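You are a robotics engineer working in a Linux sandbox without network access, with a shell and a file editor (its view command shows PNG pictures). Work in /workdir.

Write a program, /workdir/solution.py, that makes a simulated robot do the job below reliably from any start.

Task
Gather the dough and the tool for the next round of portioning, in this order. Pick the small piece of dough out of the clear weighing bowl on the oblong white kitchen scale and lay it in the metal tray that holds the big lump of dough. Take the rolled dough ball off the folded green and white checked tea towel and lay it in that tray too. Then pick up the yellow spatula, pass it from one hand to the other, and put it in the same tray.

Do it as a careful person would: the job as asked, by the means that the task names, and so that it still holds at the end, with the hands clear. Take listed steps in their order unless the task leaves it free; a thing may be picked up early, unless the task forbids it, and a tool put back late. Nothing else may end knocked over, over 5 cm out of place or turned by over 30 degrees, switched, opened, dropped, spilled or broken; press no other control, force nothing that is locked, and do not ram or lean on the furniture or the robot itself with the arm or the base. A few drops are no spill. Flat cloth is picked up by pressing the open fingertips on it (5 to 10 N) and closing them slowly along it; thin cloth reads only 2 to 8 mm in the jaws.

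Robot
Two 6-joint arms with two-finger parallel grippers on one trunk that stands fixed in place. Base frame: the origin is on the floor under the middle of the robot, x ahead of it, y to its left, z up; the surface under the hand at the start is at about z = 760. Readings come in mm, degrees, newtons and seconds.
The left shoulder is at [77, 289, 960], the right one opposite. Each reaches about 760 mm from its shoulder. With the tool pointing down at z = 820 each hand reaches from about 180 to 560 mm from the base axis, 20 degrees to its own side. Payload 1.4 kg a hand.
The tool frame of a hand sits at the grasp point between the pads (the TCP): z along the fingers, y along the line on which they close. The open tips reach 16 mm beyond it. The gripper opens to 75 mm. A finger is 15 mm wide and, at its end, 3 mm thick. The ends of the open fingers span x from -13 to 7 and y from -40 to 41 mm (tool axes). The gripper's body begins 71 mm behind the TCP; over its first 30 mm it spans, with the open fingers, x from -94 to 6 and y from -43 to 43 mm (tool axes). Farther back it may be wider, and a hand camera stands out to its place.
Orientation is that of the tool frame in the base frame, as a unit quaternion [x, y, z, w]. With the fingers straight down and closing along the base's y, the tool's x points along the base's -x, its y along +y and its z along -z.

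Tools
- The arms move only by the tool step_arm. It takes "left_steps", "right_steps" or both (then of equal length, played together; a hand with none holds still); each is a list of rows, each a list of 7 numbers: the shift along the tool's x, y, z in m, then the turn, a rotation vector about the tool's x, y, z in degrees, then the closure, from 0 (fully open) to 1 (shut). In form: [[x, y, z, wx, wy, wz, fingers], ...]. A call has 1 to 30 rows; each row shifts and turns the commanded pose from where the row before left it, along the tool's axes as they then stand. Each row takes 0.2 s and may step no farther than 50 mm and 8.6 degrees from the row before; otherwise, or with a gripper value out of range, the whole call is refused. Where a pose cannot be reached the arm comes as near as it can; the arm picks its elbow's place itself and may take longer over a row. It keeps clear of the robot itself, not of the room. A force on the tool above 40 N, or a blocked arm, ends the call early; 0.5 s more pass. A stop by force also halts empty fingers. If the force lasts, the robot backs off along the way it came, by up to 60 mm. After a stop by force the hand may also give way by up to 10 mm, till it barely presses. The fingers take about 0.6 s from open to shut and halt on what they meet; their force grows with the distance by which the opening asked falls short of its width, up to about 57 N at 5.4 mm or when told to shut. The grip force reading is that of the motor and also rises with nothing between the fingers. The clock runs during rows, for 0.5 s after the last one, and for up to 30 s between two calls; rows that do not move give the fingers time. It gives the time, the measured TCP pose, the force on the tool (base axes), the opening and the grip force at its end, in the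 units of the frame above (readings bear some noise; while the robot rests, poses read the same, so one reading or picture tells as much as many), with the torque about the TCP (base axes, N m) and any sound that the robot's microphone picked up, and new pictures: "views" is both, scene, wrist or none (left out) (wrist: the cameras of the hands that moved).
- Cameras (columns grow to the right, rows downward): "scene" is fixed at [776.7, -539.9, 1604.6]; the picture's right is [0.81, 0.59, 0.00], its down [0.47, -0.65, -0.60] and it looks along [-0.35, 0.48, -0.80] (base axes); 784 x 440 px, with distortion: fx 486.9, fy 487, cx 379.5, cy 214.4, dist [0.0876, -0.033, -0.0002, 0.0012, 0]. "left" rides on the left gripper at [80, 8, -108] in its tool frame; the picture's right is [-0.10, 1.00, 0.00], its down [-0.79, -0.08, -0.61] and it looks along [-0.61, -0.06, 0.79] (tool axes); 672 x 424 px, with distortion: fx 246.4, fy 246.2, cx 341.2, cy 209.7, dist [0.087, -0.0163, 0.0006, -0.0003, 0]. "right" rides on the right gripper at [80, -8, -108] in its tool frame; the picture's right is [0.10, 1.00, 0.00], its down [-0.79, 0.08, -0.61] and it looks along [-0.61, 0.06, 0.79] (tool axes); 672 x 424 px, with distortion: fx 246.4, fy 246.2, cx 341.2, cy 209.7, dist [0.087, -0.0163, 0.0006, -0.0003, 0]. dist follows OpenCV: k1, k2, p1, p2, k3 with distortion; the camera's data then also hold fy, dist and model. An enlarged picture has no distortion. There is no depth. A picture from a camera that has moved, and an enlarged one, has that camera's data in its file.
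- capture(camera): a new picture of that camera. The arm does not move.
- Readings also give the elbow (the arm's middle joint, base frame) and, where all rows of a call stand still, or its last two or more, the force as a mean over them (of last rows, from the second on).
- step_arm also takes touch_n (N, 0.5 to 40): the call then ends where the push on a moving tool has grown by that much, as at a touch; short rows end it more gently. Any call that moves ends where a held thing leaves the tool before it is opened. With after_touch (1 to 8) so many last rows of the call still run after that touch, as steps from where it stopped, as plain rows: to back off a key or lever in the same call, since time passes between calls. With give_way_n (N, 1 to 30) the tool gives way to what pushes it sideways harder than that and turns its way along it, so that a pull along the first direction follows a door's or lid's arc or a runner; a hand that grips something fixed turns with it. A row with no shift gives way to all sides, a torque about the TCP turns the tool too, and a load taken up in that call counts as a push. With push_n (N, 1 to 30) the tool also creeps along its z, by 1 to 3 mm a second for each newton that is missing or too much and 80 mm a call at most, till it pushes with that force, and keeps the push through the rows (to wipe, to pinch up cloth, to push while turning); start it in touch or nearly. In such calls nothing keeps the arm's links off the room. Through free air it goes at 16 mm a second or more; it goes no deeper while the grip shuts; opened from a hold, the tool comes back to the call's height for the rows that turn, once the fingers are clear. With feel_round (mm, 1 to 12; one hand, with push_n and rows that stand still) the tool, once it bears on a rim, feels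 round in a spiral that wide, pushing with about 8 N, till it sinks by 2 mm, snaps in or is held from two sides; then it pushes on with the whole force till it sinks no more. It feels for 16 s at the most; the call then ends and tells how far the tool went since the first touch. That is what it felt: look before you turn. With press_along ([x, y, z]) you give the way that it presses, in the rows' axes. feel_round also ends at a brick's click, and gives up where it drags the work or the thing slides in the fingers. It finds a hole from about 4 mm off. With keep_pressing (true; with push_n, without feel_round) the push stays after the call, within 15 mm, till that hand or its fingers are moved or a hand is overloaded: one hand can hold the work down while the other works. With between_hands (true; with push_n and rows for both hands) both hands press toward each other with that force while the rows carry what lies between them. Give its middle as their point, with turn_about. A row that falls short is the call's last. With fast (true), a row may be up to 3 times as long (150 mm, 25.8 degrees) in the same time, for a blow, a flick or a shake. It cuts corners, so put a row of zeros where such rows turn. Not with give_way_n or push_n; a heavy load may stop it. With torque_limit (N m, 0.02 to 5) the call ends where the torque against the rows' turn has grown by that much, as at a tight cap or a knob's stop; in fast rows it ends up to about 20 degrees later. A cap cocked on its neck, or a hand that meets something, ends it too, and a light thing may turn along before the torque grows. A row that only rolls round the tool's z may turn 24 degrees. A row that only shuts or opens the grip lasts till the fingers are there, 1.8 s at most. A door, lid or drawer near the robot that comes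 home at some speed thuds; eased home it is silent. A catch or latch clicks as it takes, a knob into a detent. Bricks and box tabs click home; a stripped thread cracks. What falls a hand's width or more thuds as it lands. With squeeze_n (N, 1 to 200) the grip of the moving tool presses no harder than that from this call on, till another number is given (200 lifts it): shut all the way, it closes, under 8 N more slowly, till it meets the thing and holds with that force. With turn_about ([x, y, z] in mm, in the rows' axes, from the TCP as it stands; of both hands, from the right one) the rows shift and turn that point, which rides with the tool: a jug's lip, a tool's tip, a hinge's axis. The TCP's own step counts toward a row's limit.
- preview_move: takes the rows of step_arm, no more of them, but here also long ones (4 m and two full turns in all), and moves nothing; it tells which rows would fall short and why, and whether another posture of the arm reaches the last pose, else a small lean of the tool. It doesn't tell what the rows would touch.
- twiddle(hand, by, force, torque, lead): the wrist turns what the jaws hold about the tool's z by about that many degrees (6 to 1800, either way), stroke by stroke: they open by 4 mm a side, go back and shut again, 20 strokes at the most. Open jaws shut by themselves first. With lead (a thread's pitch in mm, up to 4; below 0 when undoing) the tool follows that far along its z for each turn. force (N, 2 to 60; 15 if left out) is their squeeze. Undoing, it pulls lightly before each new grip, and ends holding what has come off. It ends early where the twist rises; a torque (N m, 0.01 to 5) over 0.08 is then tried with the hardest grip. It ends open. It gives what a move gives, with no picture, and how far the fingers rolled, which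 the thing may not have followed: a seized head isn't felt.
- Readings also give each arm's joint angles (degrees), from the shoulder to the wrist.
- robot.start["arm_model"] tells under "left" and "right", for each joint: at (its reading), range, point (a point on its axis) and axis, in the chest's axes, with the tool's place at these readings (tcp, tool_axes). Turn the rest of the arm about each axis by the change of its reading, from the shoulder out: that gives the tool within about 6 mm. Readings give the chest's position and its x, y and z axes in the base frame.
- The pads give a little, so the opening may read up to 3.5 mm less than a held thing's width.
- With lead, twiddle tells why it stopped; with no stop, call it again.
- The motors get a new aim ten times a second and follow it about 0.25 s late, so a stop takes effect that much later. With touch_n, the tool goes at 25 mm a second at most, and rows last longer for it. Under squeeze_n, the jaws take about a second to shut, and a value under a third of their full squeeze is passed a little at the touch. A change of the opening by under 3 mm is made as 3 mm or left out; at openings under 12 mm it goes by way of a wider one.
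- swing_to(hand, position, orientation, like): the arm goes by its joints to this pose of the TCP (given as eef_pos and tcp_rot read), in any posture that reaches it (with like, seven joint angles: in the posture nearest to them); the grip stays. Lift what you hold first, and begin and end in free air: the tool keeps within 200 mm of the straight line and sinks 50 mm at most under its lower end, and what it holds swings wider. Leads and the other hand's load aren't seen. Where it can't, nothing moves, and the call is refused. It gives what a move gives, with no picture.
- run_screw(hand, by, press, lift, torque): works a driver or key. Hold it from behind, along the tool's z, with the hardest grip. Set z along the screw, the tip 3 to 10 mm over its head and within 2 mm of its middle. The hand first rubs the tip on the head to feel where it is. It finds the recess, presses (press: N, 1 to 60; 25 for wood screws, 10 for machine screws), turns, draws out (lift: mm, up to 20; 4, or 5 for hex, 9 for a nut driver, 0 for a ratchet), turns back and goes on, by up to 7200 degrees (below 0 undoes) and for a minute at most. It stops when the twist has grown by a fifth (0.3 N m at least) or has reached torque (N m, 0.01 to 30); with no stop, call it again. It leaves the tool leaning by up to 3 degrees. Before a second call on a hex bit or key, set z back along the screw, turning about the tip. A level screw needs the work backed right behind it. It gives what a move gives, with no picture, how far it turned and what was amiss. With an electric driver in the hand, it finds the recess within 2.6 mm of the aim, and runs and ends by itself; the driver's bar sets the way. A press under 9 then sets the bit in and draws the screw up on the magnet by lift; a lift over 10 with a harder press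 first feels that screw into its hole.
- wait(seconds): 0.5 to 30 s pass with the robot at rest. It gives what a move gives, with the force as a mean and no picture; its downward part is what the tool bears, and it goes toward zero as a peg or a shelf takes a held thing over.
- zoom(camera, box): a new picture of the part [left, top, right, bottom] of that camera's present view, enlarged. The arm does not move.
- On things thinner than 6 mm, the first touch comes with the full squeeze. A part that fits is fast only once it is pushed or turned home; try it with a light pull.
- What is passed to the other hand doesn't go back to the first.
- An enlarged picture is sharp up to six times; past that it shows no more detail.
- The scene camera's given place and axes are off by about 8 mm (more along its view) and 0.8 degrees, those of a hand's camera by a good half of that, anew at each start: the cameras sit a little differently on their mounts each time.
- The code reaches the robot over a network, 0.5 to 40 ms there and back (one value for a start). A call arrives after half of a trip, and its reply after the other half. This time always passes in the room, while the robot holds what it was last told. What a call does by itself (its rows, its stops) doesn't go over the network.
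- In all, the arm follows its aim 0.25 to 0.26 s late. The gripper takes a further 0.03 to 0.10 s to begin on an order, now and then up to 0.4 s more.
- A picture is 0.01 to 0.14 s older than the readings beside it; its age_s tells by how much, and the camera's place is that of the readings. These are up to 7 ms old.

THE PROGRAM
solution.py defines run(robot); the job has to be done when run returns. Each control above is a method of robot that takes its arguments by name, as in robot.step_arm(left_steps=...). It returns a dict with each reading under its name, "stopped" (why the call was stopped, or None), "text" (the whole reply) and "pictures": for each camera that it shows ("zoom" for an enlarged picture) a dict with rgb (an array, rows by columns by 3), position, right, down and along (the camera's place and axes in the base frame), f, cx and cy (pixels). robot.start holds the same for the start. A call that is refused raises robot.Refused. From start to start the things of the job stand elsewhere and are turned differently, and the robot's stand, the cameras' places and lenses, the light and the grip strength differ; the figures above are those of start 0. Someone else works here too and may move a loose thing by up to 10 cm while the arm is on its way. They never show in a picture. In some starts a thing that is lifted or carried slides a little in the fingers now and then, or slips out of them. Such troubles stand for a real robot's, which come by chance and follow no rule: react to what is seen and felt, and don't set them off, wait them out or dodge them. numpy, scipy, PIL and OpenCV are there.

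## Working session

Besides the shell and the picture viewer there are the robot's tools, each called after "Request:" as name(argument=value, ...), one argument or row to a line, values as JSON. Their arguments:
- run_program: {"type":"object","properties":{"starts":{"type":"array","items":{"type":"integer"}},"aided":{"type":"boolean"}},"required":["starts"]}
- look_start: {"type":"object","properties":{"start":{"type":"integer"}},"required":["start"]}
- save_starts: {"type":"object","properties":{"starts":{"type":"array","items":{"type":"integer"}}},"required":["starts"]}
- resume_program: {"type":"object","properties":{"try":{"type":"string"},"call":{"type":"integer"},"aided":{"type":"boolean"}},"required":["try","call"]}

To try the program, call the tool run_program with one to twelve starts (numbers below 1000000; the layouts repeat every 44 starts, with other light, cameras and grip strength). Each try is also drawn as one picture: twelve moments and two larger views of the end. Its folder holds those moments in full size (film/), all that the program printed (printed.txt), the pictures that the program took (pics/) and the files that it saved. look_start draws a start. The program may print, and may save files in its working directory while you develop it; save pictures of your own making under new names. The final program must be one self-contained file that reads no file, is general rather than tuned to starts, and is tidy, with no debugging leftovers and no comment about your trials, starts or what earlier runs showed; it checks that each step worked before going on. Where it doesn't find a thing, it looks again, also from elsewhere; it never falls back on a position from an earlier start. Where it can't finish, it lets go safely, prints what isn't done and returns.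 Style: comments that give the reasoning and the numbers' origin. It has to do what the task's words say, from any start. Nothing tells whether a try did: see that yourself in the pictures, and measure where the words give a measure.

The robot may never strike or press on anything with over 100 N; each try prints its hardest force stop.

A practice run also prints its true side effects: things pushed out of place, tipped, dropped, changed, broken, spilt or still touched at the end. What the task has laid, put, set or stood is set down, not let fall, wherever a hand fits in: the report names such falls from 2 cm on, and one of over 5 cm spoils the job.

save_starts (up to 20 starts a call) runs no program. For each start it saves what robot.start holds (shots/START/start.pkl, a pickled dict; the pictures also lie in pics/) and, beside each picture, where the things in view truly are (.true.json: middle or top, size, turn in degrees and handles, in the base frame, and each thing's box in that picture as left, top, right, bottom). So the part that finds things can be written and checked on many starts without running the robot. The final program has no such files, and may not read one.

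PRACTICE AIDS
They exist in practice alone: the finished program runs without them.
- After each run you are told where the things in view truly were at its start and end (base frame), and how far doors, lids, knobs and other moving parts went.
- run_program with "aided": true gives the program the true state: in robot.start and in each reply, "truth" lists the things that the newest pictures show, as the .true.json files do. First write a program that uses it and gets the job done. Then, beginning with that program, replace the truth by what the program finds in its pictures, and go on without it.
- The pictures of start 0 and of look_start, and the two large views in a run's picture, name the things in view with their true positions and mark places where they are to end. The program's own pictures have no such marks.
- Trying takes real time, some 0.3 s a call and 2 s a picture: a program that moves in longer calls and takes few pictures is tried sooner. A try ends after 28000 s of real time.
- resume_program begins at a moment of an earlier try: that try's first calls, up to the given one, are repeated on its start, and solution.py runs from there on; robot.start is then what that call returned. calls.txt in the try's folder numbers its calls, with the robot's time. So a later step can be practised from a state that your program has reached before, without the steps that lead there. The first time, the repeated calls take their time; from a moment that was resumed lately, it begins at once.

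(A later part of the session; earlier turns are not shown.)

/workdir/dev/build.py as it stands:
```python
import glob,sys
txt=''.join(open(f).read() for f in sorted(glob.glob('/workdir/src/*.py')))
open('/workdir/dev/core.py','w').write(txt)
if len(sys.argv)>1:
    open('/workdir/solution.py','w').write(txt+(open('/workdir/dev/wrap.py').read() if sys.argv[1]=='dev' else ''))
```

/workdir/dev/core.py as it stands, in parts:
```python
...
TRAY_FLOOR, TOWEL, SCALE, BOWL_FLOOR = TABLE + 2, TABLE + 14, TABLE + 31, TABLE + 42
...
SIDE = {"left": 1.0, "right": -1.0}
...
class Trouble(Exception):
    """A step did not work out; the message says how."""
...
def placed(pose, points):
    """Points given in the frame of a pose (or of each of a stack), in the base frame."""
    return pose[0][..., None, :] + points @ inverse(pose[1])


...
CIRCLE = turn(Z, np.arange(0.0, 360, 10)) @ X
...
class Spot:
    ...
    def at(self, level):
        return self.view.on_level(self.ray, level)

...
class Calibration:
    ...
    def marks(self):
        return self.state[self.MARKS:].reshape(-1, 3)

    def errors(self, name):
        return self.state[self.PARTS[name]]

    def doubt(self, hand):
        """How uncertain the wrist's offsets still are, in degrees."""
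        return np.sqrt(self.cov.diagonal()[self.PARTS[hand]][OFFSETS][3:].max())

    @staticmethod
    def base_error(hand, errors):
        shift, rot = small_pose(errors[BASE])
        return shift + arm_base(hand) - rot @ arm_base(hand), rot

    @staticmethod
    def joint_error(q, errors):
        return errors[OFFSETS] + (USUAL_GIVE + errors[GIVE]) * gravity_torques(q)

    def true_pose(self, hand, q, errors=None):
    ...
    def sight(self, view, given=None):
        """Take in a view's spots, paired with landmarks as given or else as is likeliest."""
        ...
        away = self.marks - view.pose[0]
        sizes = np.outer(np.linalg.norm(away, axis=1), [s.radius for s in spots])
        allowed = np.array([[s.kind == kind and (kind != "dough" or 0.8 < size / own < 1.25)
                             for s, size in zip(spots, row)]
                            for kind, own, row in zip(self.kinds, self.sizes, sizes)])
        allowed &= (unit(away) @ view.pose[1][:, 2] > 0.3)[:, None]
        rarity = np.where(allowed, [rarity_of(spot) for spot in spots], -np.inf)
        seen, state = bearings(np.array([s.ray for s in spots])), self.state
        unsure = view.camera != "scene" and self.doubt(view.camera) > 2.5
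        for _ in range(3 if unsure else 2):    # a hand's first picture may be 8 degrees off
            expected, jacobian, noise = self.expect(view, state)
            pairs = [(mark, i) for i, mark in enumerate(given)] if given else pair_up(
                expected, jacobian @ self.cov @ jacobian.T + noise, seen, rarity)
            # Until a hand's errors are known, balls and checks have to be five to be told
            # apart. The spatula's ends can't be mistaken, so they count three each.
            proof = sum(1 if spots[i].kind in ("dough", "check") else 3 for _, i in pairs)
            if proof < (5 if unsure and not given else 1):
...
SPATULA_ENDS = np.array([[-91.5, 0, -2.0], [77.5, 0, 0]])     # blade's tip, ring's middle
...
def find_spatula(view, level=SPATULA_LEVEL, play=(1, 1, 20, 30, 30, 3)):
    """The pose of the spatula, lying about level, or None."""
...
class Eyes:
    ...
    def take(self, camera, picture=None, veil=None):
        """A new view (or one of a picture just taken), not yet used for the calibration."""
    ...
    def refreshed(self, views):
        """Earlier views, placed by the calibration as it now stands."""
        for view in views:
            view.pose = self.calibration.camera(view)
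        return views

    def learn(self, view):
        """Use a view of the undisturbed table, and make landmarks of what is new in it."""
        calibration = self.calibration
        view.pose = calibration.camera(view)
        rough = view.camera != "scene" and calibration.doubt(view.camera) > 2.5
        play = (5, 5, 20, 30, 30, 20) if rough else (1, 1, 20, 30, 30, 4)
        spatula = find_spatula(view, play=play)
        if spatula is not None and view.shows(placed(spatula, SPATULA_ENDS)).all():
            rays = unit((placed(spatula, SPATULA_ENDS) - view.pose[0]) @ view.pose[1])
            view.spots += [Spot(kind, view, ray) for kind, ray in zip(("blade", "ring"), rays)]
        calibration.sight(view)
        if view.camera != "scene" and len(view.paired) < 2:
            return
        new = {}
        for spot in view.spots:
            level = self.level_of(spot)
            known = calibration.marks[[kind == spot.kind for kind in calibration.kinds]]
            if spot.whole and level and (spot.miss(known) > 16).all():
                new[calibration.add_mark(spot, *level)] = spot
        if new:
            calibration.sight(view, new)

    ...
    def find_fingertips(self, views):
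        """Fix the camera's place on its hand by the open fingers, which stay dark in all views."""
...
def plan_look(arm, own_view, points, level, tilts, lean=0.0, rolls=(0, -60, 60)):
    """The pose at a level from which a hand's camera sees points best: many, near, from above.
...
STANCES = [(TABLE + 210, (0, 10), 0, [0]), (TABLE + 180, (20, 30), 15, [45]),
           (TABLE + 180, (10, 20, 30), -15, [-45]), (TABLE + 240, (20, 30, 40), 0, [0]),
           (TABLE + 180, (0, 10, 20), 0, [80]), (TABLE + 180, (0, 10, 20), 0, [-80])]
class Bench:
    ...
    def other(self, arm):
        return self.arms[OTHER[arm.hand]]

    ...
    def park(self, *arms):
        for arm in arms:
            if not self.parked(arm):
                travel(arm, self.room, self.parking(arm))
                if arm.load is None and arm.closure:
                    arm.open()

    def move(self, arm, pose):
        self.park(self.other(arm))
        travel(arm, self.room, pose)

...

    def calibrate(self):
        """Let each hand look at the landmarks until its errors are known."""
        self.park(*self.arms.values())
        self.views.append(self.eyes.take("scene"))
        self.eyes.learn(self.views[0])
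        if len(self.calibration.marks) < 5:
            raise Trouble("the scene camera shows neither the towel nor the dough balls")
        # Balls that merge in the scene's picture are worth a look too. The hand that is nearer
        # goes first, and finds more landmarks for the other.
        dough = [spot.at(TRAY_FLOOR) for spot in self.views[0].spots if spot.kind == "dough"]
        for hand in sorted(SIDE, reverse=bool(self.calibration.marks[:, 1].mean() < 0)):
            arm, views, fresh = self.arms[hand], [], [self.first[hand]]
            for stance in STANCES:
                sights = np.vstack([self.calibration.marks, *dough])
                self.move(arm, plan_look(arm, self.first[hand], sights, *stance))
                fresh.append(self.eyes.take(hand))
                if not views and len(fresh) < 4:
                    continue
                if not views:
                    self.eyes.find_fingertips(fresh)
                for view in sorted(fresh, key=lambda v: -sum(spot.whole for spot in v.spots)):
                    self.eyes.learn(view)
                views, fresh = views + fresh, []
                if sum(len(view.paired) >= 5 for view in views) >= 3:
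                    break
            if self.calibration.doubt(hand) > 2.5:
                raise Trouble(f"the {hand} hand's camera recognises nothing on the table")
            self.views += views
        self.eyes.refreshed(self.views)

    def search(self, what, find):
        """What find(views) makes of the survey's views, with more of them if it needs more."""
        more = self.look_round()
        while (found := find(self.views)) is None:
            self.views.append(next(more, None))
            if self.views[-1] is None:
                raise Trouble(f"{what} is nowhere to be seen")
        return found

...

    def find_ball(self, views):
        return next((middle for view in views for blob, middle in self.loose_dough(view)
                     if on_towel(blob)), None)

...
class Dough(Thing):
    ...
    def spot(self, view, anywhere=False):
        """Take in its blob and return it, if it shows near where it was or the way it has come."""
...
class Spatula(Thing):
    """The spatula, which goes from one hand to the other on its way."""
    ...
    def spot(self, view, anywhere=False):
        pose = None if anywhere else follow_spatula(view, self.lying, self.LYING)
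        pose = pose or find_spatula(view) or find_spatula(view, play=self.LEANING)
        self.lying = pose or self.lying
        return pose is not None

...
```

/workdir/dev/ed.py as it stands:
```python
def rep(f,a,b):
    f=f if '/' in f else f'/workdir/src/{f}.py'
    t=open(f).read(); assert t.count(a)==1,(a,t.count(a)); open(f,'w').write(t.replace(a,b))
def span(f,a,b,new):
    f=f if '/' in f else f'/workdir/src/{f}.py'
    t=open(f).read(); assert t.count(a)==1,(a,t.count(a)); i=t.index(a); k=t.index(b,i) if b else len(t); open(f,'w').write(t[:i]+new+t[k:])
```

```bash
cd /workdir; cat src/i_job.py
```

```text
# ---------------------------------------------------------------- the steps of the job

ATTEMPTS = 8
FINGER_STEP = 3.6                      # safely more than the fingers' least move of 3 mm


class Thing:
    """Something to be laid in the work tray. Subclasses say how it is seen, gripped and laid."""

    def __init__(self, bench, name):
        self.bench, self.room, self.name = bench, bench.room, name
        self.arm = None                # the arm that last gripped it
        self.lost = False              # whether it has to be looked for

    @property
    def held(self):
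        return self.arm is not None and self.arm.load is not None

    @property
    def done(self):
        return self.arm is not None and not self.held and not self.lost and self.in_tray()

    def deliver(self):
        """Do the step, and after a mishap take it up again from wherever the thing now is."""
        for attempt in range(ATTEMPTS):
            try:
                if attempt:
                    self.bench.withdraw()
                if self.held:
                    self.check_grip()
                else:
                    self.pick_up()
                self.lay_down()
                if self.done:
                    return
                print(f"{self.name}: it doesn't lie in the tray")
            except Trouble as trouble:
                print(f"{self.name}: {trouble}")
        if self.held:
            self.put_aside()
        if not self.done:              # it may have slipped into a part of the tray out of reach
            raise Trouble(f"{self.name} didn't get into the tray in {ATTEMPTS} attempts")

    def check_grip(self):
        if not self.follow_grip():
            self.note_release()
            self.arm.load, self.lost = None, True
            raise Trouble(f"it isn't in the {self.arm.hand} hand any more")

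    def find(self):
        """Look where it was, and then from elsewhere."""
        self.lost = True
        for view in self.bench.look_round(self.place):
            if self.spot(view, anywhere=True):
                self.lost = False
                return
        raise Trouble("it is nowhere to be seen")

    def veil(self):
        """Points round it, if it has to be seen through the bowl."""
        return None

    def approach(self, arm, aim, opening):
        """Come to 28 mm over the pose aim(), the nearest from which the fingers hide nothing.

        Each look on the way down makes the aim better, and the bowl's rim spoils some.
        """
        first = self.place
        self.bench.move(arm, arm.above(aim(), 110))
        arm.open(opening)
        for height in (65, 28, 28):
            self.spot(self.bench.eyes.take(arm.hand, veil=self.veil()))
            if np.linalg.norm(self.place - first) > 20:
                raise Trouble("it has been moved")
            if arm.miss(arm.above(aim(), height)) > 6:
                arm.go(arm.above(aim(), height), pace=12)

    def place_in(self, tray):
        """The hand's pose for laying it down in a tray."""
        cost, pose = self.plan_place(tray)
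        if cost > 25:
            raise Trouble("there is no free place for it within reach")
        return pose

    def put_in_tray(self):
        """Carry it over the tray, see that the tray is still there, and lay it down."""
        bench, arm = self.bench, self.arm
        for _ in range(3):
            bench.move(arm, arm.above(self.place_in(bench.tray), 40))
            if not bench.tray_has_moved([bench.eyes.look("scene")]):
                break
        self.check_grip()
        self.set_down(self.place_in(bench.tray))

    def put_aside(self):
        """On giving up: lay it on a tray's worth of bare table in front of the robot."""
        pose = self.place_in(Tray(np.array([300.0, 150 * SIDE[self.arm.hand], 0]), []))
        self.bench.move(self.arm, self.arm.above(pose, 40))
        self.set_down(pose)

    def set_down(self, pose):
        """Lower it, open just enough, and draw the fingers out along themselves, then up."""
        arm = self.arm
        arm.settle(pose, within=3)
        self.note_release()
        arm.open(self.RELEASE)
        arm.go(backed(arm.pose, 25), pace=10)
        arm.go(arm.above(arm.pose, 45), pace=20)
        arm.open()


class Bowl:
    """The weighing bowl. It is slid nearer if the piece is out of reach, and back afterwards."""

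    def __init__(self, bench, lie):
        self.bench, self.room = bench, bench.room
        self.touched = False           # till then, wherever it stands is its place
        self.note(lie)

    @property
    def arm(self):
        return self.bench.arms["left" if self.room.scale[1] > 0 else "right"]

    def note(self, lie):
        self.room.bowl = lie
        self.room.scale = self.room.scale if self.touched else lie
        self.room.redraw()

    def holds(self, point):
        return point[2] > SCALE + 5 and BOWL.share(*own_plane(self.room.bowl, point)) < 0.9

    def is_at(self, lie, shift=12, angle=15):
        off = self.room.bowl - lie
        return np.hypot(*off[:2]) < shift and abs(off[2]) < angle

    def inspect(self):
        """Find its rim again; if need be with a hand, high up, where errors distort it least."""
        bench, guess = self.bench, self.room.bowl
        lie, score = BOWL.follow([bench.overview()], guess, 100)
        if score < 0.35:
            view = bench.look_at(self.arm, np.r_[guess[:2], BOWL.level], 110, 290)
            lie, score = BOWL.follow([view], guess, 100)
        if score > 0.35:
            self.note(lie)

    def watch(self):
        """The hand's pose in the frame of the bowl, which the pinch has turned a little."""
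        lie, score = BOWL.follow([self.bench.eyes.look("scene")], self.room.bowl, 30)
        if score > 0.3 and self.is_at(lie, 35, 20):
            self.note(lie)
        return chained(undone(level_pose(self.room.bowl, 0)), self.arm.pose)

    def stroke(self, goal):
        """Pinch the wall and slide it toward a lie. 25 N are plenty for its 2 N of friction."""
        arm = self.arm
        grip, rise, way = plan_stroke(arm, self.room, goal)
        pose = chained(level_pose(self.room.bowl, 0), grip)
        self.bench.move(arm, chained(pose, rise))
        arm.open(RIM_OPENING)
        try:
            arm.settle(pose, within=4)
            if arm.set_fingers(0, squeeze_n=25) < 1.5:         # the wall reads 3 mm or more
                return
            for lies in (way, way[-1:]):
                grip = self.watch()
                for lie in lies:
                    pose = chained(level_pose(lie, 0), grip)
                    if arm.spare(pose) < -3:
                        return
                    arm.go(pose, pace=10)
                    self.room.bowl = lie
        finally:
            arm.open(RIM_OPENING)
            arm.go(arm.shifted(chained(arm.pose, rise)), pace=15)
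            self.room.redraw()

    def slide(self, goal):
        self.touched = True
        for _ in range(ATTEMPTS):
            try:
                self.stroke(goal)
            except Trouble as trouble:
                print(f"the bowl: {trouble}")
                self.bench.withdraw()
            self.inspect()
            if self.is_at(goal):
                return
        raise Trouble("the bowl doesn't follow the hand")

    def put_back(self):
        if self.touched:
            self.inspect()
            if not self.is_at(self.room.scale, 20, 18):
                self.slide(self.room.scale)


def hanging(opening, sign):
    """Where in the tool frame dough hangs from a fingertip."""
    return np.array([1.0, sign * opening / 2, TIP + 10])


class Dough(Thing):
    """A piece or a ball of dough."""
    RELEASE = DOUGH_RELEASE

    def __init__(self, bench, name, place, bowl, spatula):
        super().__init__(bench, name)
        self.place, self.bowl, self.spatula, self.mark = place, bowl, spatula, None
        self.origin = place            # where it was last picked up
        self.radius, self.focus = 13.0, np.zeros(3)
        self.rivals = []               # other dough that it must not be mistaken for
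        self.keep_free = spatula.bed()
        self.held_at, self.dented_to = None, OPEN      # where it sits in the tool, and how wide

    @property
    def shape(self):
        return self.place, self.radius, self.focus

    def spot(self, view, anywhere=False):
        """Take in its blob and return it, if it shows near where it was or the way it has come."""
        way = np.linspace(self.place, self.origin, 20 if anywhere else 1)
        found = [(np.linalg.norm(middle - way, axis=1).min(), blob, middle)
                 for blob, middle in self.bench.loose_dough(view)
                 if all(blob.miss(rival.place) > 15 for rival in self.rivals)]
        distance, blob, middle = min(found, key=lambda f: f[0], default=(np.inf, None, None))
        if distance > (300 if anywhere else 130):
            return None
        if view.camera != "scene" and self.shows_whole(blob):
            self.pin(blob, middle[2])
        elif self.mark is None or blob.miss(self.place) > 20:          # good for a rough place
            self.place = middle
        return blob

    def pin(self, blob, level):
        """Place it as a landmark, so that its place and the hand's errors improve together."""
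        calibration, view = self.bench.calibration, blob.view
        if self.mark is not None and blob not in view.paired.values():
            calibration.sight(view, {self.mark: blob})
        if blob not in view.paired.values():
            self.unmark()
            calibration.sight(view, {calibration.add_mark(blob, level, 2.5): blob})
        self.mark = next(mark for mark, spot in view.paired.items() if spot is blob)
        self.place = calibration.marks[self.mark].copy()

    def caught_on(self, view):
        """The side (1 or -1, else 0) of the open fingertip at which a hand's view shows dough.

        From a parked hand, dough on the table looks a third as big as it would there.
        """
        for sign, blob in itertools.product((-1, 1), view.spots):
            tip = placed(self.bench.arms[view.camera].pose, hanging(OPEN, sign)[None])[0]
            size = blob.radius * np.linalg.norm(tip - view.pose[0])
            if blob.kind == "dough" and size > 8 and blob.miss(tip) < 22:
                return sign
        return 0

    def find(self):
        """Dough may catch on a fingertip and hang there. It is then carried on as it is."""
        self.bench.park(*self.bench.arms.values())
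        for arm in self.bench.arms.values():
            if sign := self.caught_on(self.bench.eyes.take(arm.hand)):
                arm.open(DOUGH_RELEASE)
                self.hold(arm, hanging(DOUGH_RELEASE, sign))
                return
        super().find()

    def hold(self, arm, point):
        self.arm, self.held_at, arm.load = arm, point, point + block(*[(-14, 14)] * 3)
        self.place, self.lost = placed(arm.pose, point[None])[0], False

    def veil(self):
        return self.place + block(*[(-23, 23)] * 3) if self.bowl.holds(self.place) else None

    def shows_whole(self, blob):
        """Whether nothing cuts a blob of it, as far as is known; a grip spoils its round shape."""
        away = self.place - blob.view.pose[0]
        across = np.linalg.norm(np.cross(self.focus, unit(away)))
        size = np.sqrt(self.radius * np.hypot(self.radius, across)) / np.linalg.norm(away)
        whole = blob.whole if self.arm is None else not blob.cut
        return whole and (self.mark is None or 0.86 < blob.radius / size < 1.16)

    def unmark(self):
        if self.mark is not None:
            self.bench.calibration.forget(self.mark)
        self.mark = None

    def best_plan(self):
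        """The cost of the whole step with the better arm, that arm, its grip and its opening."""
        plans = []
        for arm in self.bench.arms.values():
            cost, pose, opening = plan_dough_grip(arm, self.room, *self.shape)
            cost += plan_dough_place(arm, self.room, self.bench.tray, PAD, self.keep_free)[0]
            plans.append((cost, arm, pose, opening))
        return min(plans, key=lambda plan: plan[0])

    def inspect(self):
        """Look at it for its place and shape, from high enough to see over the bowl's rim."""
        arm, blobs = self.best_plan()[1], []
        self.unmark()
        for height in (250, 290, 200):
            view = self.bench.look_at(arm, self.place, 70, height, self.veil())
            blobs += filter(None, [self.spot(view)])
            if self.mark is not None:
                break
        if not blobs:
            self.lost = True
            raise Trouble("it doesn't show where it was")
        if self.mark is None:          # something always seems to cut it, so the biggest must do
            blobs.sort(key=lambda blob: blob.size(self.place[2]))
            self.pin(blobs[-1], self.place[2])
        self.radius, self.focus = blobs[-1].spheroid(self.place[2])

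    def bring_near(self):
        """Slide the bowl, if that makes the grip clearly easier."""
        arm, before = self.bowl.arm, self.room.bowl
        direct = plan_dough_grip(arm, self.room, *self.shape)[0]
        if direct > 4.5 and (plan := plan_bowl_turn(arm, self.room, *self.shape))[0] + 2 < direct:
            self.unmark()
            self.bowl.slide(plan[1])
            self.place = placed(motion_between(before, self.room.bowl), self.place[None])[0]
            self.inspect()

    def chord(self, direction):
        """Its thickness through the middle."""
        along = (direction @ self.focus) ** 2 / (self.radius ** 2 + self.focus @ self.focus)
        return 2 * self.radius / np.sqrt(1 - along)

    def pick_up(self):
        if self.lost:
            self.find()
        if self.held:
            return
        if self.bowl.holds(self.place):
            self.bowl.inspect()
        self.inspect()
        if self.bowl.holds(self.place):
            self.bring_near()
            self.bowl.touched = True
        cost, arm, pose, opening = self.best_plan()
        if cost > 30:
            raise Trouble("no hand can get at it")
        offset = pose[0] - self.place
        self.approach(arm, lambda: (self.place + offset, pose[1]), opening)
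        arm.settle(arm.shifted((self.place + offset, pose[1])))
        arm.free_tips()
        self.origin, point = self.place, (self.place - arm.pose[0]) @ arm.pose[1] * [1, 0, 1]
        self.unmark()
        self.close_on(arm, self.chord(pose[1][:, 1]))
        self.hold(arm, point)
        # Beside the beam, the camera may only see it again once it is level with the beam's top.
        seen, gripped_at = self.follow_grip(), self.held_at
        arm.go(arm.above(arm.pose, 75 if off_beam(self.place) < 50 else 45), pace=10)
        self.check_grip()
        if seen and np.linalg.norm(self.held_at - gripped_at) > 3:     # it would slide on, and fall
            self.pinch(arm, self.dented_to - FINGER_STEP)

    def close_on(self, arm, chord):
        """Close the fingers to a width: told to shut, even with 1 N, they would flatten it.

        They come in steps, as a quick move dents it deeper than they end up. They aim for a dent
        of 4.5 mm, plus 1.5 by which blur fattens it in pictures, and past any old dent. A piece
        held askew turns and gets narrower.
        """
        last = min(1.5 * self.radius + 0.25 * chord - 6, self.dented_to - FINGER_STEP)
        for width in np.arange(max(last, 13) + FINGER_STEP, chord + 4, 4.5)[::-1]:
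            arm.set_fingers(width, squeeze_n=200)
        self.pinch(arm, max(last, 13))

    def pinch(self, arm, width):
        """Go to a width under the least squeeze, and on until the fingers press.

        Where they overshoot they are told to stay, or the next rows would open them again.
        """
        for target in np.arange(width, 9, -FINGER_STEP):
            self.dented_to = min(arm.set_fingers(target, squeeze_n=1), target)
            arm.closure = closure_for(self.dented_to)
            if arm.presses():
                break

    def follow_grip(self):
        """Whether the hand's camera shows it between the fingertips; notes where it has slid to."""
        self.place = placed(self.arm.pose, self.held_at[None])[0]
        view = self.bench.eyes.take(self.arm.hand, veil=self.veil())
        view.pose = self.bench.calibration.mounted(self.arm.hand)
        # Only a disc little larger than itself is looked at, since other dough may lie behind it.
        across = unit(np.cross(Y, self.held_at - view.pose[0]))
        disc = np.vstack([np.outer(CIRCLE[:, 0], radius * across) + radius * CIRCLE * Y
                          for radius in 17 * np.sqrt(np.linspace(0.05, 0.95, 10))])
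        for _ in range(2):
            dough = view.sample(view.dough, self.held_at + disc)
            if dough.mean() > 0.3:
                self.held_at = self.held_at + dough @ disc / dough.sum() * [1, 0, 1]
        return view.sample(view.dough, self.held_at + 5 * CIRCLE).mean() > 0.6

    def note_release(self):
        self.place = placed(self.arm.pose, self.held_at[None])[0]
        self.place[2] = self.room.level(self.place) + DOUGH_MIDDLE

    def plan_place(self, tray):
        return plan_dough_place(self.arm, self.room, tray, self.held_at, self.keep_free)

    def set_down(self, pose):
        """What hangs on one finger is wiped off: pressed on by 8 mm, and left behind sideways."""
        if self.held_at[1]:
            arm, place = self.arm, placed(pose, self.held_at[None])[0]
            way = 30 * CIRCLE[free_space(self.room, place + 30 * CIRCLE, self.keep_free).argmax()]
            arm.go(arm.shifted(pose, -8 * Z), pace=8)
            pose = arm.shifted(pose, way - 8 * Z)
        super().set_down(pose)

    def lay_down(self):
        self.put_in_tray()
        view = self.bench.eyes.look(self.arm.hand)
        if self.caught_on(view) or not self.spot(view):
            self.find()
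        tray = self.bench.tray
        stock, own = tray.filled, np.linalg.norm(tray.cells() - self.place, axis=1) < 17
        self.room.restock(tray, stock | own & self.in_tray())
        if len(self.keep_free) and not len(self.spatula.bed()):
            self.room.restock(tray, stock)
            raise Trouble("it has come to lie in the spatula's way")

    def in_tray(self):
        return self.bench.tray.holds(self.place)


class Spatula(Thing):
    """The spatula, which goes from one hand to the other on its way."""
    SQUEEZE = 35.0                     # it is hard, and must not swing when held off its middle
    RELEASE = 24.0
    WIDTHS = (6, 16)                   # the handle's 11.6 mm, less the pads' give
    # The doubt in its pose when it lies, when it may lean on something, and when it is held.
    LYING, LEANING, HELD = (1, 1, 10, 15, 15, 2.5), (8, 8, 20, 30, 30, 12), (4, 8, 4, 7, 5, 6)

    def __init__(self, bench, pose):
        super().__init__(bench, "the spatula")
        self.lying, self.grip, self.passed = pose, None, False

    @property
    def pose(self):
        return chained(self.arm.pose, undone(self.grip)) if self.held else self.lying

    @property
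    def place(self):
        return self.pose[0]

    def spot(self, view, anywhere=False):
        pose = None if anywhere else follow_spatula(view, self.lying, self.LYING)
        pose = pose or find_spatula(view) or find_spatula(view, play=self.LEANING)
        self.lying = pose or self.lying
        return pose is not None

    def givings(self, givers):
        """The ways of taking it up, as (cost, arm, the other arm, grip); by the blade is better."""
        return [(cost + 0.025 * along, arm, self.bench.other(arm), grip)
                for arm in givers for along in (BY_BLADE, BY_RING) for yaw in (0, 180)
                for cost, grip in [plan_spatula_grip(arm, self.room, self.lying, along, yaw)]]

    def best_plan(self):
        """The arm that is to take it up, and its grip. Once passed, it stays with the taker."""
        beds = spatula_beds(self.room, self.bench.tray)
        if not self.passed:
            return plan_pass(self.room, beds, self.givings(self.bench.arms.values()))[:2]
        cost, grip = min([(cost + plan_spatula_place(arm, self.room, beds, grip)[0], grip)
                          for cost, arm, _, grip in self.givings([self.arm]) if grip],
                         key=lambda plan: plan[0], default=(np.inf, None))
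        if cost > 30:
            raise Trouble(f"it is out of the {self.arm.hand} hand's reach")
        return self.arm, grip

    def bed(self):
        """The points of the tray that it will need as things are; none if it can't get there."""
        beds = spatula_beds(self.room, self.bench.tray)
        try:
            giver, _, taking, _ = plan_pass(self.room, beds, self.givings(self.bench.arms.values()))
        except Trouble:
            return np.zeros((0, 3))
        pose = plan_spatula_place(self.bench.other(giver), self.room, beds, taking)[1]
        return placed(chained(pose, undone(taking)), SPATULA)

    def hold(self, arm, grip):
        self.arm, self.grip, arm.load = arm, grip, placed(undone(grip), SPATULA)

    def clamps(self, arm):
        """Shut the fingers, or keep them shut, and tell whether they stop on the handle."""
        return self.WIDTHS[0] < arm.set_fingers(0, squeeze_n=self.SQUEEZE) < self.WIDTHS[1]

    def follow_grip(self):
        """Whether it is still in the fingers; notes how it now sits there."""
        if not self.clamps(self.arm):
            return False
        pose = follow_spatula(self.bench.eyes.take(self.arm.hand), self.pose, self.HELD)
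        if pose is not None:
            self.hold(self.arm, chained(undone(pose), self.arm.pose))
        return True

    def note_release(self):
        self.lying = chained(self.arm.pose, undone(self.grip))

    def draw_out(self, arms):
        """Press on what sticks out from under the beam, and drag it toward the most open table."""
        cost, press, arm = min(((*plan_spatula_press(arm, self.room, self.lying), arm)
                                for arm in arms), key=lambda plan: plan[0])
        if cost > 12:
            raise Trouble("it lies too far under the beam")
        self.approach(arm, lambda: chained(self.lying, press), 0)
        pose = chained(self.lying, press)
        # 4 mm too deep press with about 10 N, and the soft arm then trails by 30 mm of the way.
        way = 90 * CIRCLE[self.room.space(pose[0] + 90 * CIRCLE).argmax()]
        arm.go(arm.shifted(pose, -4 * Z), pace=8)
        arm.go(arm.shifted(pose, way - 4 * Z), pace=8)
        arm.go(arm.shifted(arm.pose, 40 * Z), pace=8)

    def pick_up(self):
        self.find()
        arms = [self.arm] if self.passed else self.bench.arms.values()
        for _ in range(3):
            if (off_beam(placed(self.lying, SPATULA)).min() < 20
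                    and min(giving[0] for giving in self.givings(arms)) > 8):
                self.draw_out(arms)
                self.find()
        arm, grip = self.best_plan()
        self.approach(arm, lambda: chained(self.lying, grip), HANDLE_OPENING)
        # The tips are aimed 2 mm into the table, which the soft arm turns into a light touch.
        arm.go(chained(self.lying, raised(grip, -2)), pace=6)
        if not self.clamps(arm):
            raise Trouble(f"the {arm.hand} fingers missed the handle")
        self.hold(arm, grip)
        # An end that lies under the beam has 20 mm of headroom, so it is drawn out low.
        points = placed(self.lying, SPATULA)
        under = BEAM_FRONT + 12 - points[abs(points[:, 1]) < BEAM_END + 12, 0].min(initial=1e3)
        if under > 0:
            arm.go(arm.shifted(arm.pose, 8 * Z), pace=8)
            arm.go(arm.shifted(arm.pose, under * X), pace=10)
        arm.go(arm.shifted(arm.pose, 35 * Z), pace=10)
        self.check_grip()

    def hand_over(self):
        bench, giver, taker = self.bench, self.arm, self.bench.other(self.arm)
        _, _, taking, meeting = plan_pass(self.room, spatula_beds(self.room, bench.tray),
                                          [(0.0, giver, taker, self.grip)])
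        bench.move(giver, chained(meeting, self.grip))
        self.check_grip()
        taker.open(HANDLE_OPENING)
        travel(taker, self.room, chained(self.pose, backed(taking, STANDOFF)))
        # Only the taker's own camera tells where the handle is from that hand's point of view.
        pose = self.pose
        for distance in (28, 16):
            pose = follow_spatula(bench.eyes.take(taker.hand), pose, self.HELD)
            if pose is None:
                raise Trouble(f"the {taker.hand} hand doesn't see it")
            taker.settle(chained(pose, backed(taking, distance)), within=3)
        taker.settle(chained(pose, taking))
        if not self.clamps(taker):
            raise Trouble(f"the {taker.hand} fingers missed the handle")
        giver.open(HANDLE_OPENING)
        self.hold(taker, chained(undone(pose), taker.pose))
        self.passed = True
        giver.go(backed(giver.pose, STANDOFF), pace=15)
        bench.park(giver)
        self.check_grip()

    def plan_place(self, tray):
        return plan_spatula_place(self.arm, self.room, spatula_beds(self.room, tray), self.grip)

    def lay_down(self):
        if not self.passed:
            self.hand_over()
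        self.put_in_tray()
        self.find()

    def in_tray(self):
        return self.passed and self.bench.tray.holds(placed(self.lying, SPATULA)).all()


def find_things(bench):
    """The bowl, and the piece, the ball and the spatula, from a survey of the table."""
    bench.survey()
    lie, place = bench.search("the bowl with the piece of dough", bench.find_bowl)
    bowl = Bowl(bench, lie)
    spatula = Spatula(bench, bench.search("the spatula", lambda views: next(
        filter(None, map(find_spatula, views)), None)))
    piece = Dough(bench, "the piece of dough", place, bowl, spatula)
    ball = Dough(bench, "the dough ball", bench.search("the ball", bench.find_ball), bowl, spatula)
    piece.rivals, ball.rivals = [ball], [piece]
    return bowl, (piece, ball, spatula)


def run(robot):
    bench, bowl, things = Bench(robot), None, ()
    try:
        bowl, things = find_things(bench)
        for thing in things:
            thing.deliver()
    except (Trouble, robot.Refused) as trouble:
        left = ", ".join(thing.name for thing in things if not thing.done) or "everything"
        print(f"Stopped: {trouble}. Still to be put in the tray: {left}.")
    for step in [bench.withdraw] + ([bowl.put_back, bench.withdraw] if bowl else []):
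        try:
            step()
        except (Trouble, robot.Refused) as trouble:
            print(f"Not tidied up: {trouble}.")
```

```bash
cd /workdir; grep -h "learn ('scene'" runs/0[3-6]*/log.txt | awk -F', ' '{print $4}' | sort -n | uniq -c | head -12; grep -l "learn ('scene', [0-9]*, [0-9], " runs/0[3-6]*/log.txt;  grep -l "learn ('scene', [0-9]*, 1[0-2], " runs/0[3-6]*/log.txt; sed -n 1,60p src/a_base.py; cat dev/ed.py
```

```text
      4 11
      1 13
      5 14
      4 15
      2 17
      2 18
      1 19
      9 20
      4 21
      8 22
     18 23
     10 24
runs/035_start34/log.txt
runs/036_start34/log.txt
runs/039_start34/log.txt
runs/049_start272/log.txt
"""Gather the dough and the spatula in the work tray.

The hands first look over the table, to find the things and to learn how far they really are from
their readings. Then the piece, the ball and the spatula are taken in turn. Each grip and each
laying down is checked by camera, and done again from wherever the thing is if it didn't work.

Lengths are in mm and angles in degrees, in the base frame unless said otherwise. A pose is a
pair (position, rotation matrix); where noted, both may be stacks of many poses.
"""
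import itertools

import cv2
import numpy as np
from scipy import ndimage
from scipy.linalg import block_diag
from scipy.optimize import least_squares
from scipy.spatial import cKDTree
from scipy.spatial.transform import Rotation

TABLE = 760.0
TRAY_FLOOR, TOWEL, SCALE, BOWL_FLOOR = TABLE + 2, TABLE + 14, TABLE + 31, TABLE + 42
DOUGH_MIDDLE = 11.5                    # a ball's or a piece's middle above what it lies on
SIDE = {"left": 1.0, "right": -1.0}
OTHER = {"left": "right", "right": "left"}
X, Y, Z = np.eye(3)
DOWN = np.diag([-1.0, 1.0, -1.0])


class Trouble(Exception):
    """A step did not work out; the message says how."""


# ---------------------------------------------------------------- geometry

def turn(axis, degrees):
    """Rotation matrix about an axis; a stack of them for an array of angles."""
    return Rotation.from_rotvec(np.multiply.outer(degrees, axis), degrees=True).as_matrix()


def inverse(rot):
    return np.swapaxes(rot, -1, -2)


def rotated(rot, vector):
    return np.einsum("...ij,...j->...i", rot, vector)


def placed(pose, points):
    """Points given in the frame of a pose (or of each of a stack), in the base frame."""
    return pose[0][..., None, :] + points @ inverse(pose[1])


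def chained(a, b):
    """The pose b, given in the frame of a, in the base frame."""
    return a[0] + rotated(a[1], b[0]), a[1] @ b[1]


def undone(pose):
    return -rotated(inverse(pose[1]), pose[0]), inverse(pose[1])

def rep(f,a,b):
    f=f if '/' in f else f'/workdir/src/{f}.py'
    t=open(f).read(); assert t.count(a)==1,(a,t.count(a)); open(f,'w').write(t.replace(a,b))
def span(f,a,b,new):
    f=f if '/' in f else f'/workdir/src/{f}.py'
    t=open(f).read(); assert t.count(a)==1,(a,t.count(a)); i=t.index(a); k=t.index(b,i) if b else len(t); open(f,'w').write(t[:i]+new+t[k:])
```

```bash
cd /workdir; cat > /tmp/e.py <<'E'
from ed import *
span('h_bench','    def calibrate(self):','    def search(self, what, find):','''    def stances(self, hand, sights):
        """A hand's views of the points sights(), from one stance after another."""
        for stance in STANCES:
            arm = self.arms[hand]
            self.move(arm, plan_look(arm, self.first[hand], sights(), *stance))
            yield self.eyes.take(hand)

    def study(self, hand, sights):
        """Let a hand look until three of its views show five landmarks; tell whether they do."""
        more = self.stances(hand, sights)
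        views = [self.first[hand], *itertools.islice(more, 3)]
        self.eyes.find_fingertips(views)
        for view in sorted(views, key=lambda v: -sum(spot.whole for spot in v.spots)):
            self.eyes.learn(view)
        self.views += views
        while sum(view.camera == hand and len(view.paired) >= 5 for view in self.views) < 3:
            if (view := next(more, None)) is None:
                return False
            self.eyes.learn(view)
            self.views.append(view)
        return True

    def study_spatula(self):
        """From afar the balls merge into rows, so a hand may find too few landmarks.

        The spatula can't be mistaken: the surer hand makes landmarks of its ends for the other,
        which may then recognise more in its earlier views too.
        """
        ends = placed(self.find_spatula(), SPATULA_ENDS)
        for hand in sorted(SIDE, key=self.calibration.doubt):
            for view in self.stances(hand, lambda: np.vstack(ends + 10 * CIRCLE[:, None])):
                self.eyes.learn(view)
                self.views.append(view)
        for view in self.views:
            if not view.paired:
                self.calibration.sight(view)

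    def calibrate(self):
        """Let each hand look at the landmarks until its errors are known."""
        calibration = self.calibration
        self.park(*self.arms.values())
        self.views.append(self.eyes.take("scene"))
        self.eyes.learn(self.views[0])
        if len(calibration.marks) < 5:
            raise Trouble("the scene camera shows neither the towel nor the dough balls")
        # Balls that merge in the scene's picture are worth a look too. The hand that is nearer
        # goes first, and finds more landmarks for the other.
        dough = [spot.at(TRAY_FLOOR) for spot in self.views[0].spots if spot.kind == "dough"]
        hands = sorted(SIDE, reverse=bool(calibration.marks[:, 1].mean() < 0))
        enough = [self.study(hand, lambda: np.vstack([calibration.marks, *dough])) for hand in hands]
        if not all(enough):
            self.study_spatula()
        for hand in filter(calibration.unsure, hands):
            raise Trouble(f"the {hand} hand's camera recognises nothing on the table")
        self.eyes.refreshed(self.views)

''')
rep('h_bench','''    def find_ball(self, views):''','''    def find_spatula(self):
        return self.search("the spatula", lambda views: next(
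            filter(None, map(find_spatula, views)), None))

    def find_ball(self, views):''')
rep('i_job','''    spatula = Spatula(bench, bench.search("the spatula", lambda views: next(
        filter(None, map(find_spatula, views)), None)))
''','''    spatula = Spatula(bench, bench.find_spatula())
''')
rep('c_calib','''    @staticmethod
    def base_error(''','''    def unsure(self, camera):
        """Whether it is a hand's camera that has yet to recognise anything."""
        return camera != "scene" and self.doubt(camera) > 2.5

    @staticmethod
    def base_error(''')
rep('c_calib','''unsure = view.camera != "scene" and self.doubt(view.camera) > 2.5''','''unsure = self.unsure(view.camera)''')
rep('e_eyes','''        rough = view.camera != "scene" and calibration.doubt(view.camera) > 2.5
        play = (5, 5, 20, 30, 30, 20) if rough else (1, 1, 20, 30, 30, 4)
''','''        play = (5, 5, 20, 30, 30, 20) if calibration.unsure(view.camera) else (1, 1, 20, 30, 30, 4)
''')
E
cd dev; PYTHONPATH=. python /tmp/e.py; cd ..; awk 'length>100' src/*.py; grep -n "CIRCLE =" src/*.py
```

```text
        enough = [self.study(hand, lambda: np.vstack([calibration.marks, *dough])) for hand in hands]
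src/a_base.py:83:CIRCLE = turn(Z, np.arange(0.0, 360, 10)) @ X
```

```bash
cd /workdir; cat > /tmp/e.py <<'E'
from ed import *
span('h_bench','''        hands = sorted(SIDE, reverse=bool(calibration''','''        self.eyes.refreshed(self.views)''','''        enough = [self.study(hand, lambda: np.vstack([calibration.marks, *dough]))
                  for hand in sorted(SIDE, reverse=bool(calibration.marks[:, 1].mean() < 0))]
        if not all(enough):
            self.study_spatula()
        for hand in SIDE:
            if calibration.unsure(hand):
                raise Trouble(f"the {hand} hand's camera recognises nothing on the table")
''')
rep('h_bench','''        for stance in STANCES:
            arm = self.arms[hand]
''','''        arm = self.arms[hand]
        for stance in STANCES:
''')
E
cd dev; PYTHONPATH=. python /tmp/e.py; cd ..; awk 'length>100' src/*.py; python dev/build.py dev
```

```text
(no output)
```

Request:
run_program(
  starts=[43,210,298],
  aided=true,
)

```text
start 43: the program ran to its end; ended at 439 s after 220 calls; force stops 0; side effects: none; picture: runs/064_start43/film.png
truly, at the start (base frame, mm): dough piece middle [253.0, -727.0, 812.0]; work tray top [408.0, -523.0, 763.0], turned -131.0 degrees; dough ball middle [141.0, -467.0, 786.0]; spatula middle [229.0, -161.0, 763.0], turned -9.0 degrees; work tray middle [408.0, -523.0, 774.0], turned -131.0 degrees; dough piece middle [403.0, -540.0, 773.0]; dough piece middle [445.0, -475.0, 770.0]; dough piece middle [397.0, -574.0, 771.0]; folded tea towel middle [141.0, -431.0, 768.0], turned -135.0 degrees; dough piece middle [422.0, -563.0, 772.0]; scale power button middle [266.0, -658.0, 787.0], slid to -0.0 (shut 0.0, open 2.0); dough piece middle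 [412.0, -613.0, 770.0]; dough piece middle [434.0, -598.0, 771.0]; scale zero button middle [180.0, -644.0, 787.0], slid to -0.0 (shut 0.0, open 2.0); dough lump middle [516.0, -525.0, 780.0]; dough ball middle [510.0, -372.0, 774.0]
truly, at the end (base frame, mm): dough piece middle [275.0, -515.0, 771.0]; work tray top [408.0, -523.0, 763.0], turned -131.0 degrees; dough ball middle [348.0, -606.0, 773.0]; spatula middle [368.0, -471.0, 766.0], turned 60.0 degrees; work tray middle [408.0, -523.0, 774.0], turned -131.0 degrees; folded tea towel middle [141.0, -431.0, 768.0], turned -135.0 degrees; scale zero button middle [180.0, -644.0, 787.0], slid to -0.0 (shut 0.0, open 2.0); scale power button middle [266.0, -658.0, 787.0], slid to -0.0 (shut 0.0, open 2.0); dough piece middle [403.0, -540.0, 773.0]; dough piece middle [397.0, -574.0, 771.0]; dough piece middle [422.0, -563.0, 772.0]; weighing bowl middle [208.0, -743.0, 833.0], turned 171.0 degrees; dough piece middle [445.0, -475.0, 770.0]; dough piece middle [412.0, -613.0, 770.0]; kitchen scale middle [212.0, -713.0, 780.0], turned 171.0 degrees; dough piece middle [434.0, -598.0, 771.0]
truly, parts that move: scale power button slides from 0 (shut) to 2 (open) mm: -0 at the start, -0 to -0 on the way, -0 at the end; scale zero button slides from 0 (shut) to 2 (open) mm: -0 at the start, -0 to -0 on the way, -0 at the end; round scale tare button slides from 0 (shut) to 2 (open) mm: -0 at the start, -0 to -0 on the way, -0 at the end; round scale power button slides from 0 (shut) to 2 (open) mm: -0 at the start, -0 to -0 on the way, -0 at the end

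start 210: the program ran to its end; ended at 512 s after 252 calls; force stops 0; side effects: none; picture: runs/064_start210/film.png
truly, at the start (base frame, mm): dough piece middle [288.0, -692.0, 812.0]; work tray top [443.0, -487.0, 763.0], turned -131.0 degrees; dough ball middle [177.0, -431.0, 786.0]; spatula middle [232.0, -179.0, 763.0], turned -48.0 degrees; work tray middle [443.0, -487.0, 774.0], turned -131.0 degrees; folded tea towel middle [177.0, -396.0, 768.0], turned -135.0 degrees; dough piece middle [438.0, -505.0, 773.0]; dough piece middle [480.0, -440.0, 770.0]; dough piece middle [432.0, -539.0, 771.0]; dough piece middle [457.0, -528.0, 772.0]; scale zero button middle [215.0, -609.0, 787.0], slid to -0.0 (shut 0.0, open 2.0); scale power button middle [302.0, -622.0, 787.0], slid to -0.0 (shut 0.0, open 2.0); dough piece middle [447.0, -577.0, 770.0]; dough piece middle [470.0, -563.0, 771.0]; dough ball middle [545.0, -337.0, 774.0]; dough lump middle [551.0, -490.0, 780.0]
truly, at the end (base frame, mm): dough piece middle [476.0, -610.0, 771.0]; work tray top [443.0, -487.0, 763.0], turned -131.0 degrees; dough ball middle [324.0, -504.0, 773.0]; spatula middle [393.0, -466.0, 766.0], turned 62.0 degrees; work tray middle [443.0, -487.0, 774.0], turned -131.0 degrees; folded tea towel middle [177.0, -396.0, 768.0], turned -135.0 degrees; scale zero button middle [215.0, -609.0, 787.0], slid to -0.0 (shut 0.0, open 2.0); scale power button middle [302.0, -622.0, 787.0], slid to -0.0 (shut 0.0, open 2.0); weighing bowl middle [243.0, -708.0, 833.0], turned 170.0 degrees; kitchen scale middle [248.0, -677.0, 780.0], turned 171.0 degrees; dough piece middle [438.0, -505.0, 773.0]; dough piece middle [432.0, -539.0, 771.0]; dough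 piece middle [457.0, -528.0, 772.0]; dough piece middle [448.0, -577.0, 770.0]; dough piece middle [480.0, -440.0, 770.0]; dough piece middle [470.0, -563.0, 771.0]
truly, parts that move: scale zero button slides from 0 (shut) to 2 (open) mm: -0 at the start, -0 to -0 on the way, -0 at the end; scale power button slides from 0 (shut) to 2 (open) mm: -0 at the start, -0 to -0 on the way, -0 at the end; round scale tare button slides from 0 (shut) to 2 (open) mm: -0 at the start, -0 to -0 on the way, -0 at the end; round scale power button slides from 0 (shut) to 2 (open) mm: -0 at the start, -0 to -0 on the way, -0 at the end
the spatula: it has been moved

start 298: the program ran to its end; ended at 443 s after 227 calls; force stops 0; side effects: none; picture: runs/064_start298/film.png
truly, at the start (base frame, mm): dough piece middle [288.0, -692.0, 812.0]; work tray top [443.0, -487.0, 763.0], turned -131.0 degrees; dough ball middle [177.0, -431.0, 786.0]; spatula middle [232.0, -179.0, 763.0], turned -48.0 degrees; work tray middle [443.0, -487.0, 774.0], turned -131.0 degrees; folded tea towel middle [177.0, -396.0, 768.0], turned -135.0 degrees; dough piece middle [480.0, -440.0, 770.0]; dough ball middle [538.0, -259.0, 773.0]; dough piece middle [439.0, -504.0, 773.0]; dough ball middle [545.0, -337.0, 774.0]; dough piece middle [432.0, -539.0, 771.0]; dough ball middle [570.0, -295.0, 774.0]; dough piece middle [457.0, -528.0, 772.0]; scale zero button middle [215.0, -609.0, 787.0], slid to -0.0 (shut 0.0, open 2.0); dough ball middle [580.0, -367.0, 773.0]; scale power button middle [302.0, -622.0, 787.0], slid to -0.0 (shut 0.0, open 2.0)
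truly, at the end (base frame, mm): dough piece middle [371.0, -541.0, 772.0]; work tray top [445.0, -488.0, 763.0], turned -131.0 degrees; dough ball middle [421.0, -456.0, 773.0]; spatula middle [383.0, -419.0, 766.0], turned 47.0 degrees; work tray middle [445.0, -488.0, 774.0], turned -131.0 degrees; folded tea towel middle [177.0, -396.0, 768.0], turned -135.0 degrees; scale zero button middle [215.0, -609.0, 787.0], slid to -0.0 (shut 0.0, open 2.0); scale power button middle [302.0, -622.0, 787.0], slid to -0.0 (shut 0.0, open 2.0); weighing bowl middle [243.0, -703.0, 833.0], turned 172.0 degrees; kitchen scale middle [248.0, -677.0, 780.0], turned 171.0 degrees; dough piece middle [440.0, -505.0, 773.0]; dough piece middle [433.0, -539.0, 771.0]; dough piece middle [458.0, -528.0, 772.0]; dough piece middle [449.0, -578.0, 770.0]; dough piece middle [481.0, -440.0, 770.0]; dough piece middle [471.0, -563.0, 771.0]
truly, parts that move: scale zero button slides from 0 (shut) to 2 (open) mm: -0 at the start, -0 to -0 on the way, -0 at the end; scale power button slides from 0 (shut) to 2 (open) mm: -0 at the start, -0 to -0 on the way, -0 at the end; round scale power button slides from 0 (shut) to 2 (open) mm: -0 at the start, -0 to -0 on the way, -0 at the end; round scale tare button slides from 0 (shut) to 2 (open) mm: -0 at the start, -0 to -0 on the way, -0 at the end
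the piece of dough: it doesn't lie in the tray
the piece of dough: it isn't in the right hand any more
```

```bash
cd /workdir; for r in 064_start43 064_start210 064_start298; do echo $r; grep "learn (" runs/$r/log.txt | cut -d' ' -f3-8 | tr '\n' ' '; echo; grep -E "^\[[0-9]+\] spot (left|right)" runs/$r/log.txt | cut -c1-170 | head -5; grep cpu runs/$r/log.txt; done; ls -la --time-style=full-iso runs/064_start*/log.txt
```

```text
064_start43
('scene', 29, 13, 13, [3.5, 3.5]) ('right', 28, 11, 18, [3.5, 1.55]) ('right', 24, 8, 19, [3.5, 1.07]) ('right', 18, 5, 19, [3.5, 1.05]) ('right', 17, 4, 20, [3.5, 1.02]) ('left', 9, 0, 20, [3.5, 1.02]) ('left', 8, 0, 20, [3.51, 1.02]) ('left', 12, 0, 20, [3.51, 1.02]) ('left', 6, 0, 20, [3.51, 1.02]) ('left', 16, 0, 20, [3.52, 1.02]) ('left', 9, 0, 20, [3.52, 1.02]) ('left', 14, 7, 22, [2.0, 1.02]) ('right', 12, 4, 22, [2.0, 1.0]) ('right', 1, 0, 22, [2.0, 1.02]) ('right', 18, 8, 24, [2.0, 1.01]) ('right', 11, 3, 24, [2.0, 0.98]) ('right', 2, 0, 24, [2.0, 0.99]) ('right', 10, 4, 24, [2.0, 1.0]) ('left', 9, 0, 24, [2.0, 1.0]) ('left', 7, 0, 24, [2.01, 1.0]) ('left', 8, 4, 26, [1.54, 1.0]) ('left', 13, 4, 26, [1.37, 1.0]) ('left', 8, 0, 26, [1.38, 1.0]) ('left', 6, 4, 26, [1.28, 1.0]) 
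[164] spot left True [ 233.3 -162.7  762.1] yaw -8.8 x.z 0.00 y.z 0.01 err [ 4.3 -1.7 -0.9] true yaw -9.0 (0.0s)
[167] spot left True [ 233.6 -164.1  761.9] yaw -8.8 x.z 0.00 y.z 0.01 err [ 4.6 -3.1 -1.1] true yaw -9.0 (0.0s)
[170] spot left True [ 233.9 -164.4  761.8] yaw -8.7 x.z -0.00 y.z 0.01 err [ 4.9 -3.4 -1.2] true yaw -9.0 (0.0s)
[220] cpu 35.059486951
064_start210
('scene', 38, 27, 27, [3.5, 3.5]) ('right', 25, 14, 32, [3.5, 1.61]) ('right', 28, 15, 33, [3.5, 1.18]) ('right', 27, 11, 33, [3.5, 1.08]) ('right', 17, 9, 33, [3.5, 1.03]) ('left', 17, 0, 33, [3.51, 1.03]) ('left', 10, 0, 33, [3.51, 1.03]) ('left', 18, 0, 33, [3.51, 1.03]) ('left', 11, 0, 33, [3.52, 1.03]) ('left', 19, 5, 33, [1.68, 1.02]) ('left', 10, 0, 33, [1.68, 1.02]) ('left', 22, 11, 33, [1.22, 1.0]) ('right', 9, 3, 33, [1.21, 0.98]) ('right', 9, 6, 35, [1.21, 0.97]) ('right', 23, 10, 36, [1.2, 0.94]) ('right', 14, 5, 36, [1.2, 0.88]) ('right', 3, 2, 36, [1.2, 0.88]) ('right', 17, 5, 36, [1.19, 0.9]) ('left', 14, 3, 36, [1.12, 0.88]) ('left', 8, 0, 36, [1.13, 0.88]) ('left', 17, 11, 39, [0.92, 0.87]) ('left', 21, 7, 39, [0.83, 0.87]) ('left', 9, 3, 39, [0.83, 0.87]) ('left', 11, 6, 39, [0.75, 0.87]) 
[160] spot left True [ 231.  -176.6  763.7] yaw -47.6 x.z -0.01 y.z 0.00 err [-1.   2.4  0.7] true yaw -48.0 (0.2s)
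[164] spot left True [ 232.4 -177.7  764.1] yaw -48.3 x.z -0.01 y.z 0.01 err [0.4 1.3 1.1] true yaw -48.0 (0.0s)
[167] spot left True [ 188.1 -212.9  762.9] yaw -50.4 x.z -0.00 y.z 0.00 err [ 1.1 -1.9 -0.1] true yaw -50.0 (0.1s)
[177] spot right True [ 185.3 -207.6  765. ] yaw -51.8 x.z -0.01 y.z -0.00 err [-1.7  3.4  2. ] true yaw -50.0 (0.0s)
[180] spot right True [ 186.2 -207.7  766.5] yaw -52.1 x.z -0.01 y.z -0.00 err [-0.8  3.3  3.5] true yaw -50.0 (0.0s)
[252] cpu 35.639077584
064_start298
('scene', 37, 24, 24, [3.5, 3.5]) ('right', 26, 16, 33, [3.5, 1.71]) ('right', 31, 19, 35, [3.5, 1.21]) ('right', 26, 11, 35, [3.5, 0.97]) ('right', 19, 10, 36, [3.5, 0.95]) ('left', 17, 0, 36, [3.51, 0.95]) ('left', 11, 0, 36, [3.51, 0.95]) ('left', 20, 0, 36, [3.52, 0.95]) ('left', 14, 0, 36, [3.52, 0.95]) ('left', 21, 5, 36, [1.89, 0.94]) ('left', 14, 5, 36, [1.4, 0.94]) ('left', 18, 9, 36, [1.19, 0.94]) 
[172] spot left True [ 228.6 -182.7  763.4] yaw -48.1 x.z -0.01 y.z 0.00 err [-3.4 -3.7  0.4] true yaw -48.0 (0.0s)
[175] spot left True [ 230.  -182.4  762.8] yaw -47.8 x.z -0.01 y.z 0.01 err [-2.  -3.4 -0.2] true yaw -48.0 (0.0s)
[178] spot left True [ 229.4 -181.5  764.7] yaw -47.8 x.z -0.00 y.z 0.01 err [-2.6 -2.5  1.7] true yaw -48.0 (0.0s)
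[227] cpu 34.92518773
-rw-r--r-- 1 agent agent 33623 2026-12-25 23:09:47.846225814 +0000 runs/064_start210/log.txt
-rw-r--r-- 1 agent agent 29877 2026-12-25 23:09:01.650227889 +0000 runs/064_start298/log.txt
-rw-r--r-- 1 agent agent 28271 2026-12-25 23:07:14.710232691 +0000 runs/064_start43/log.txt
```

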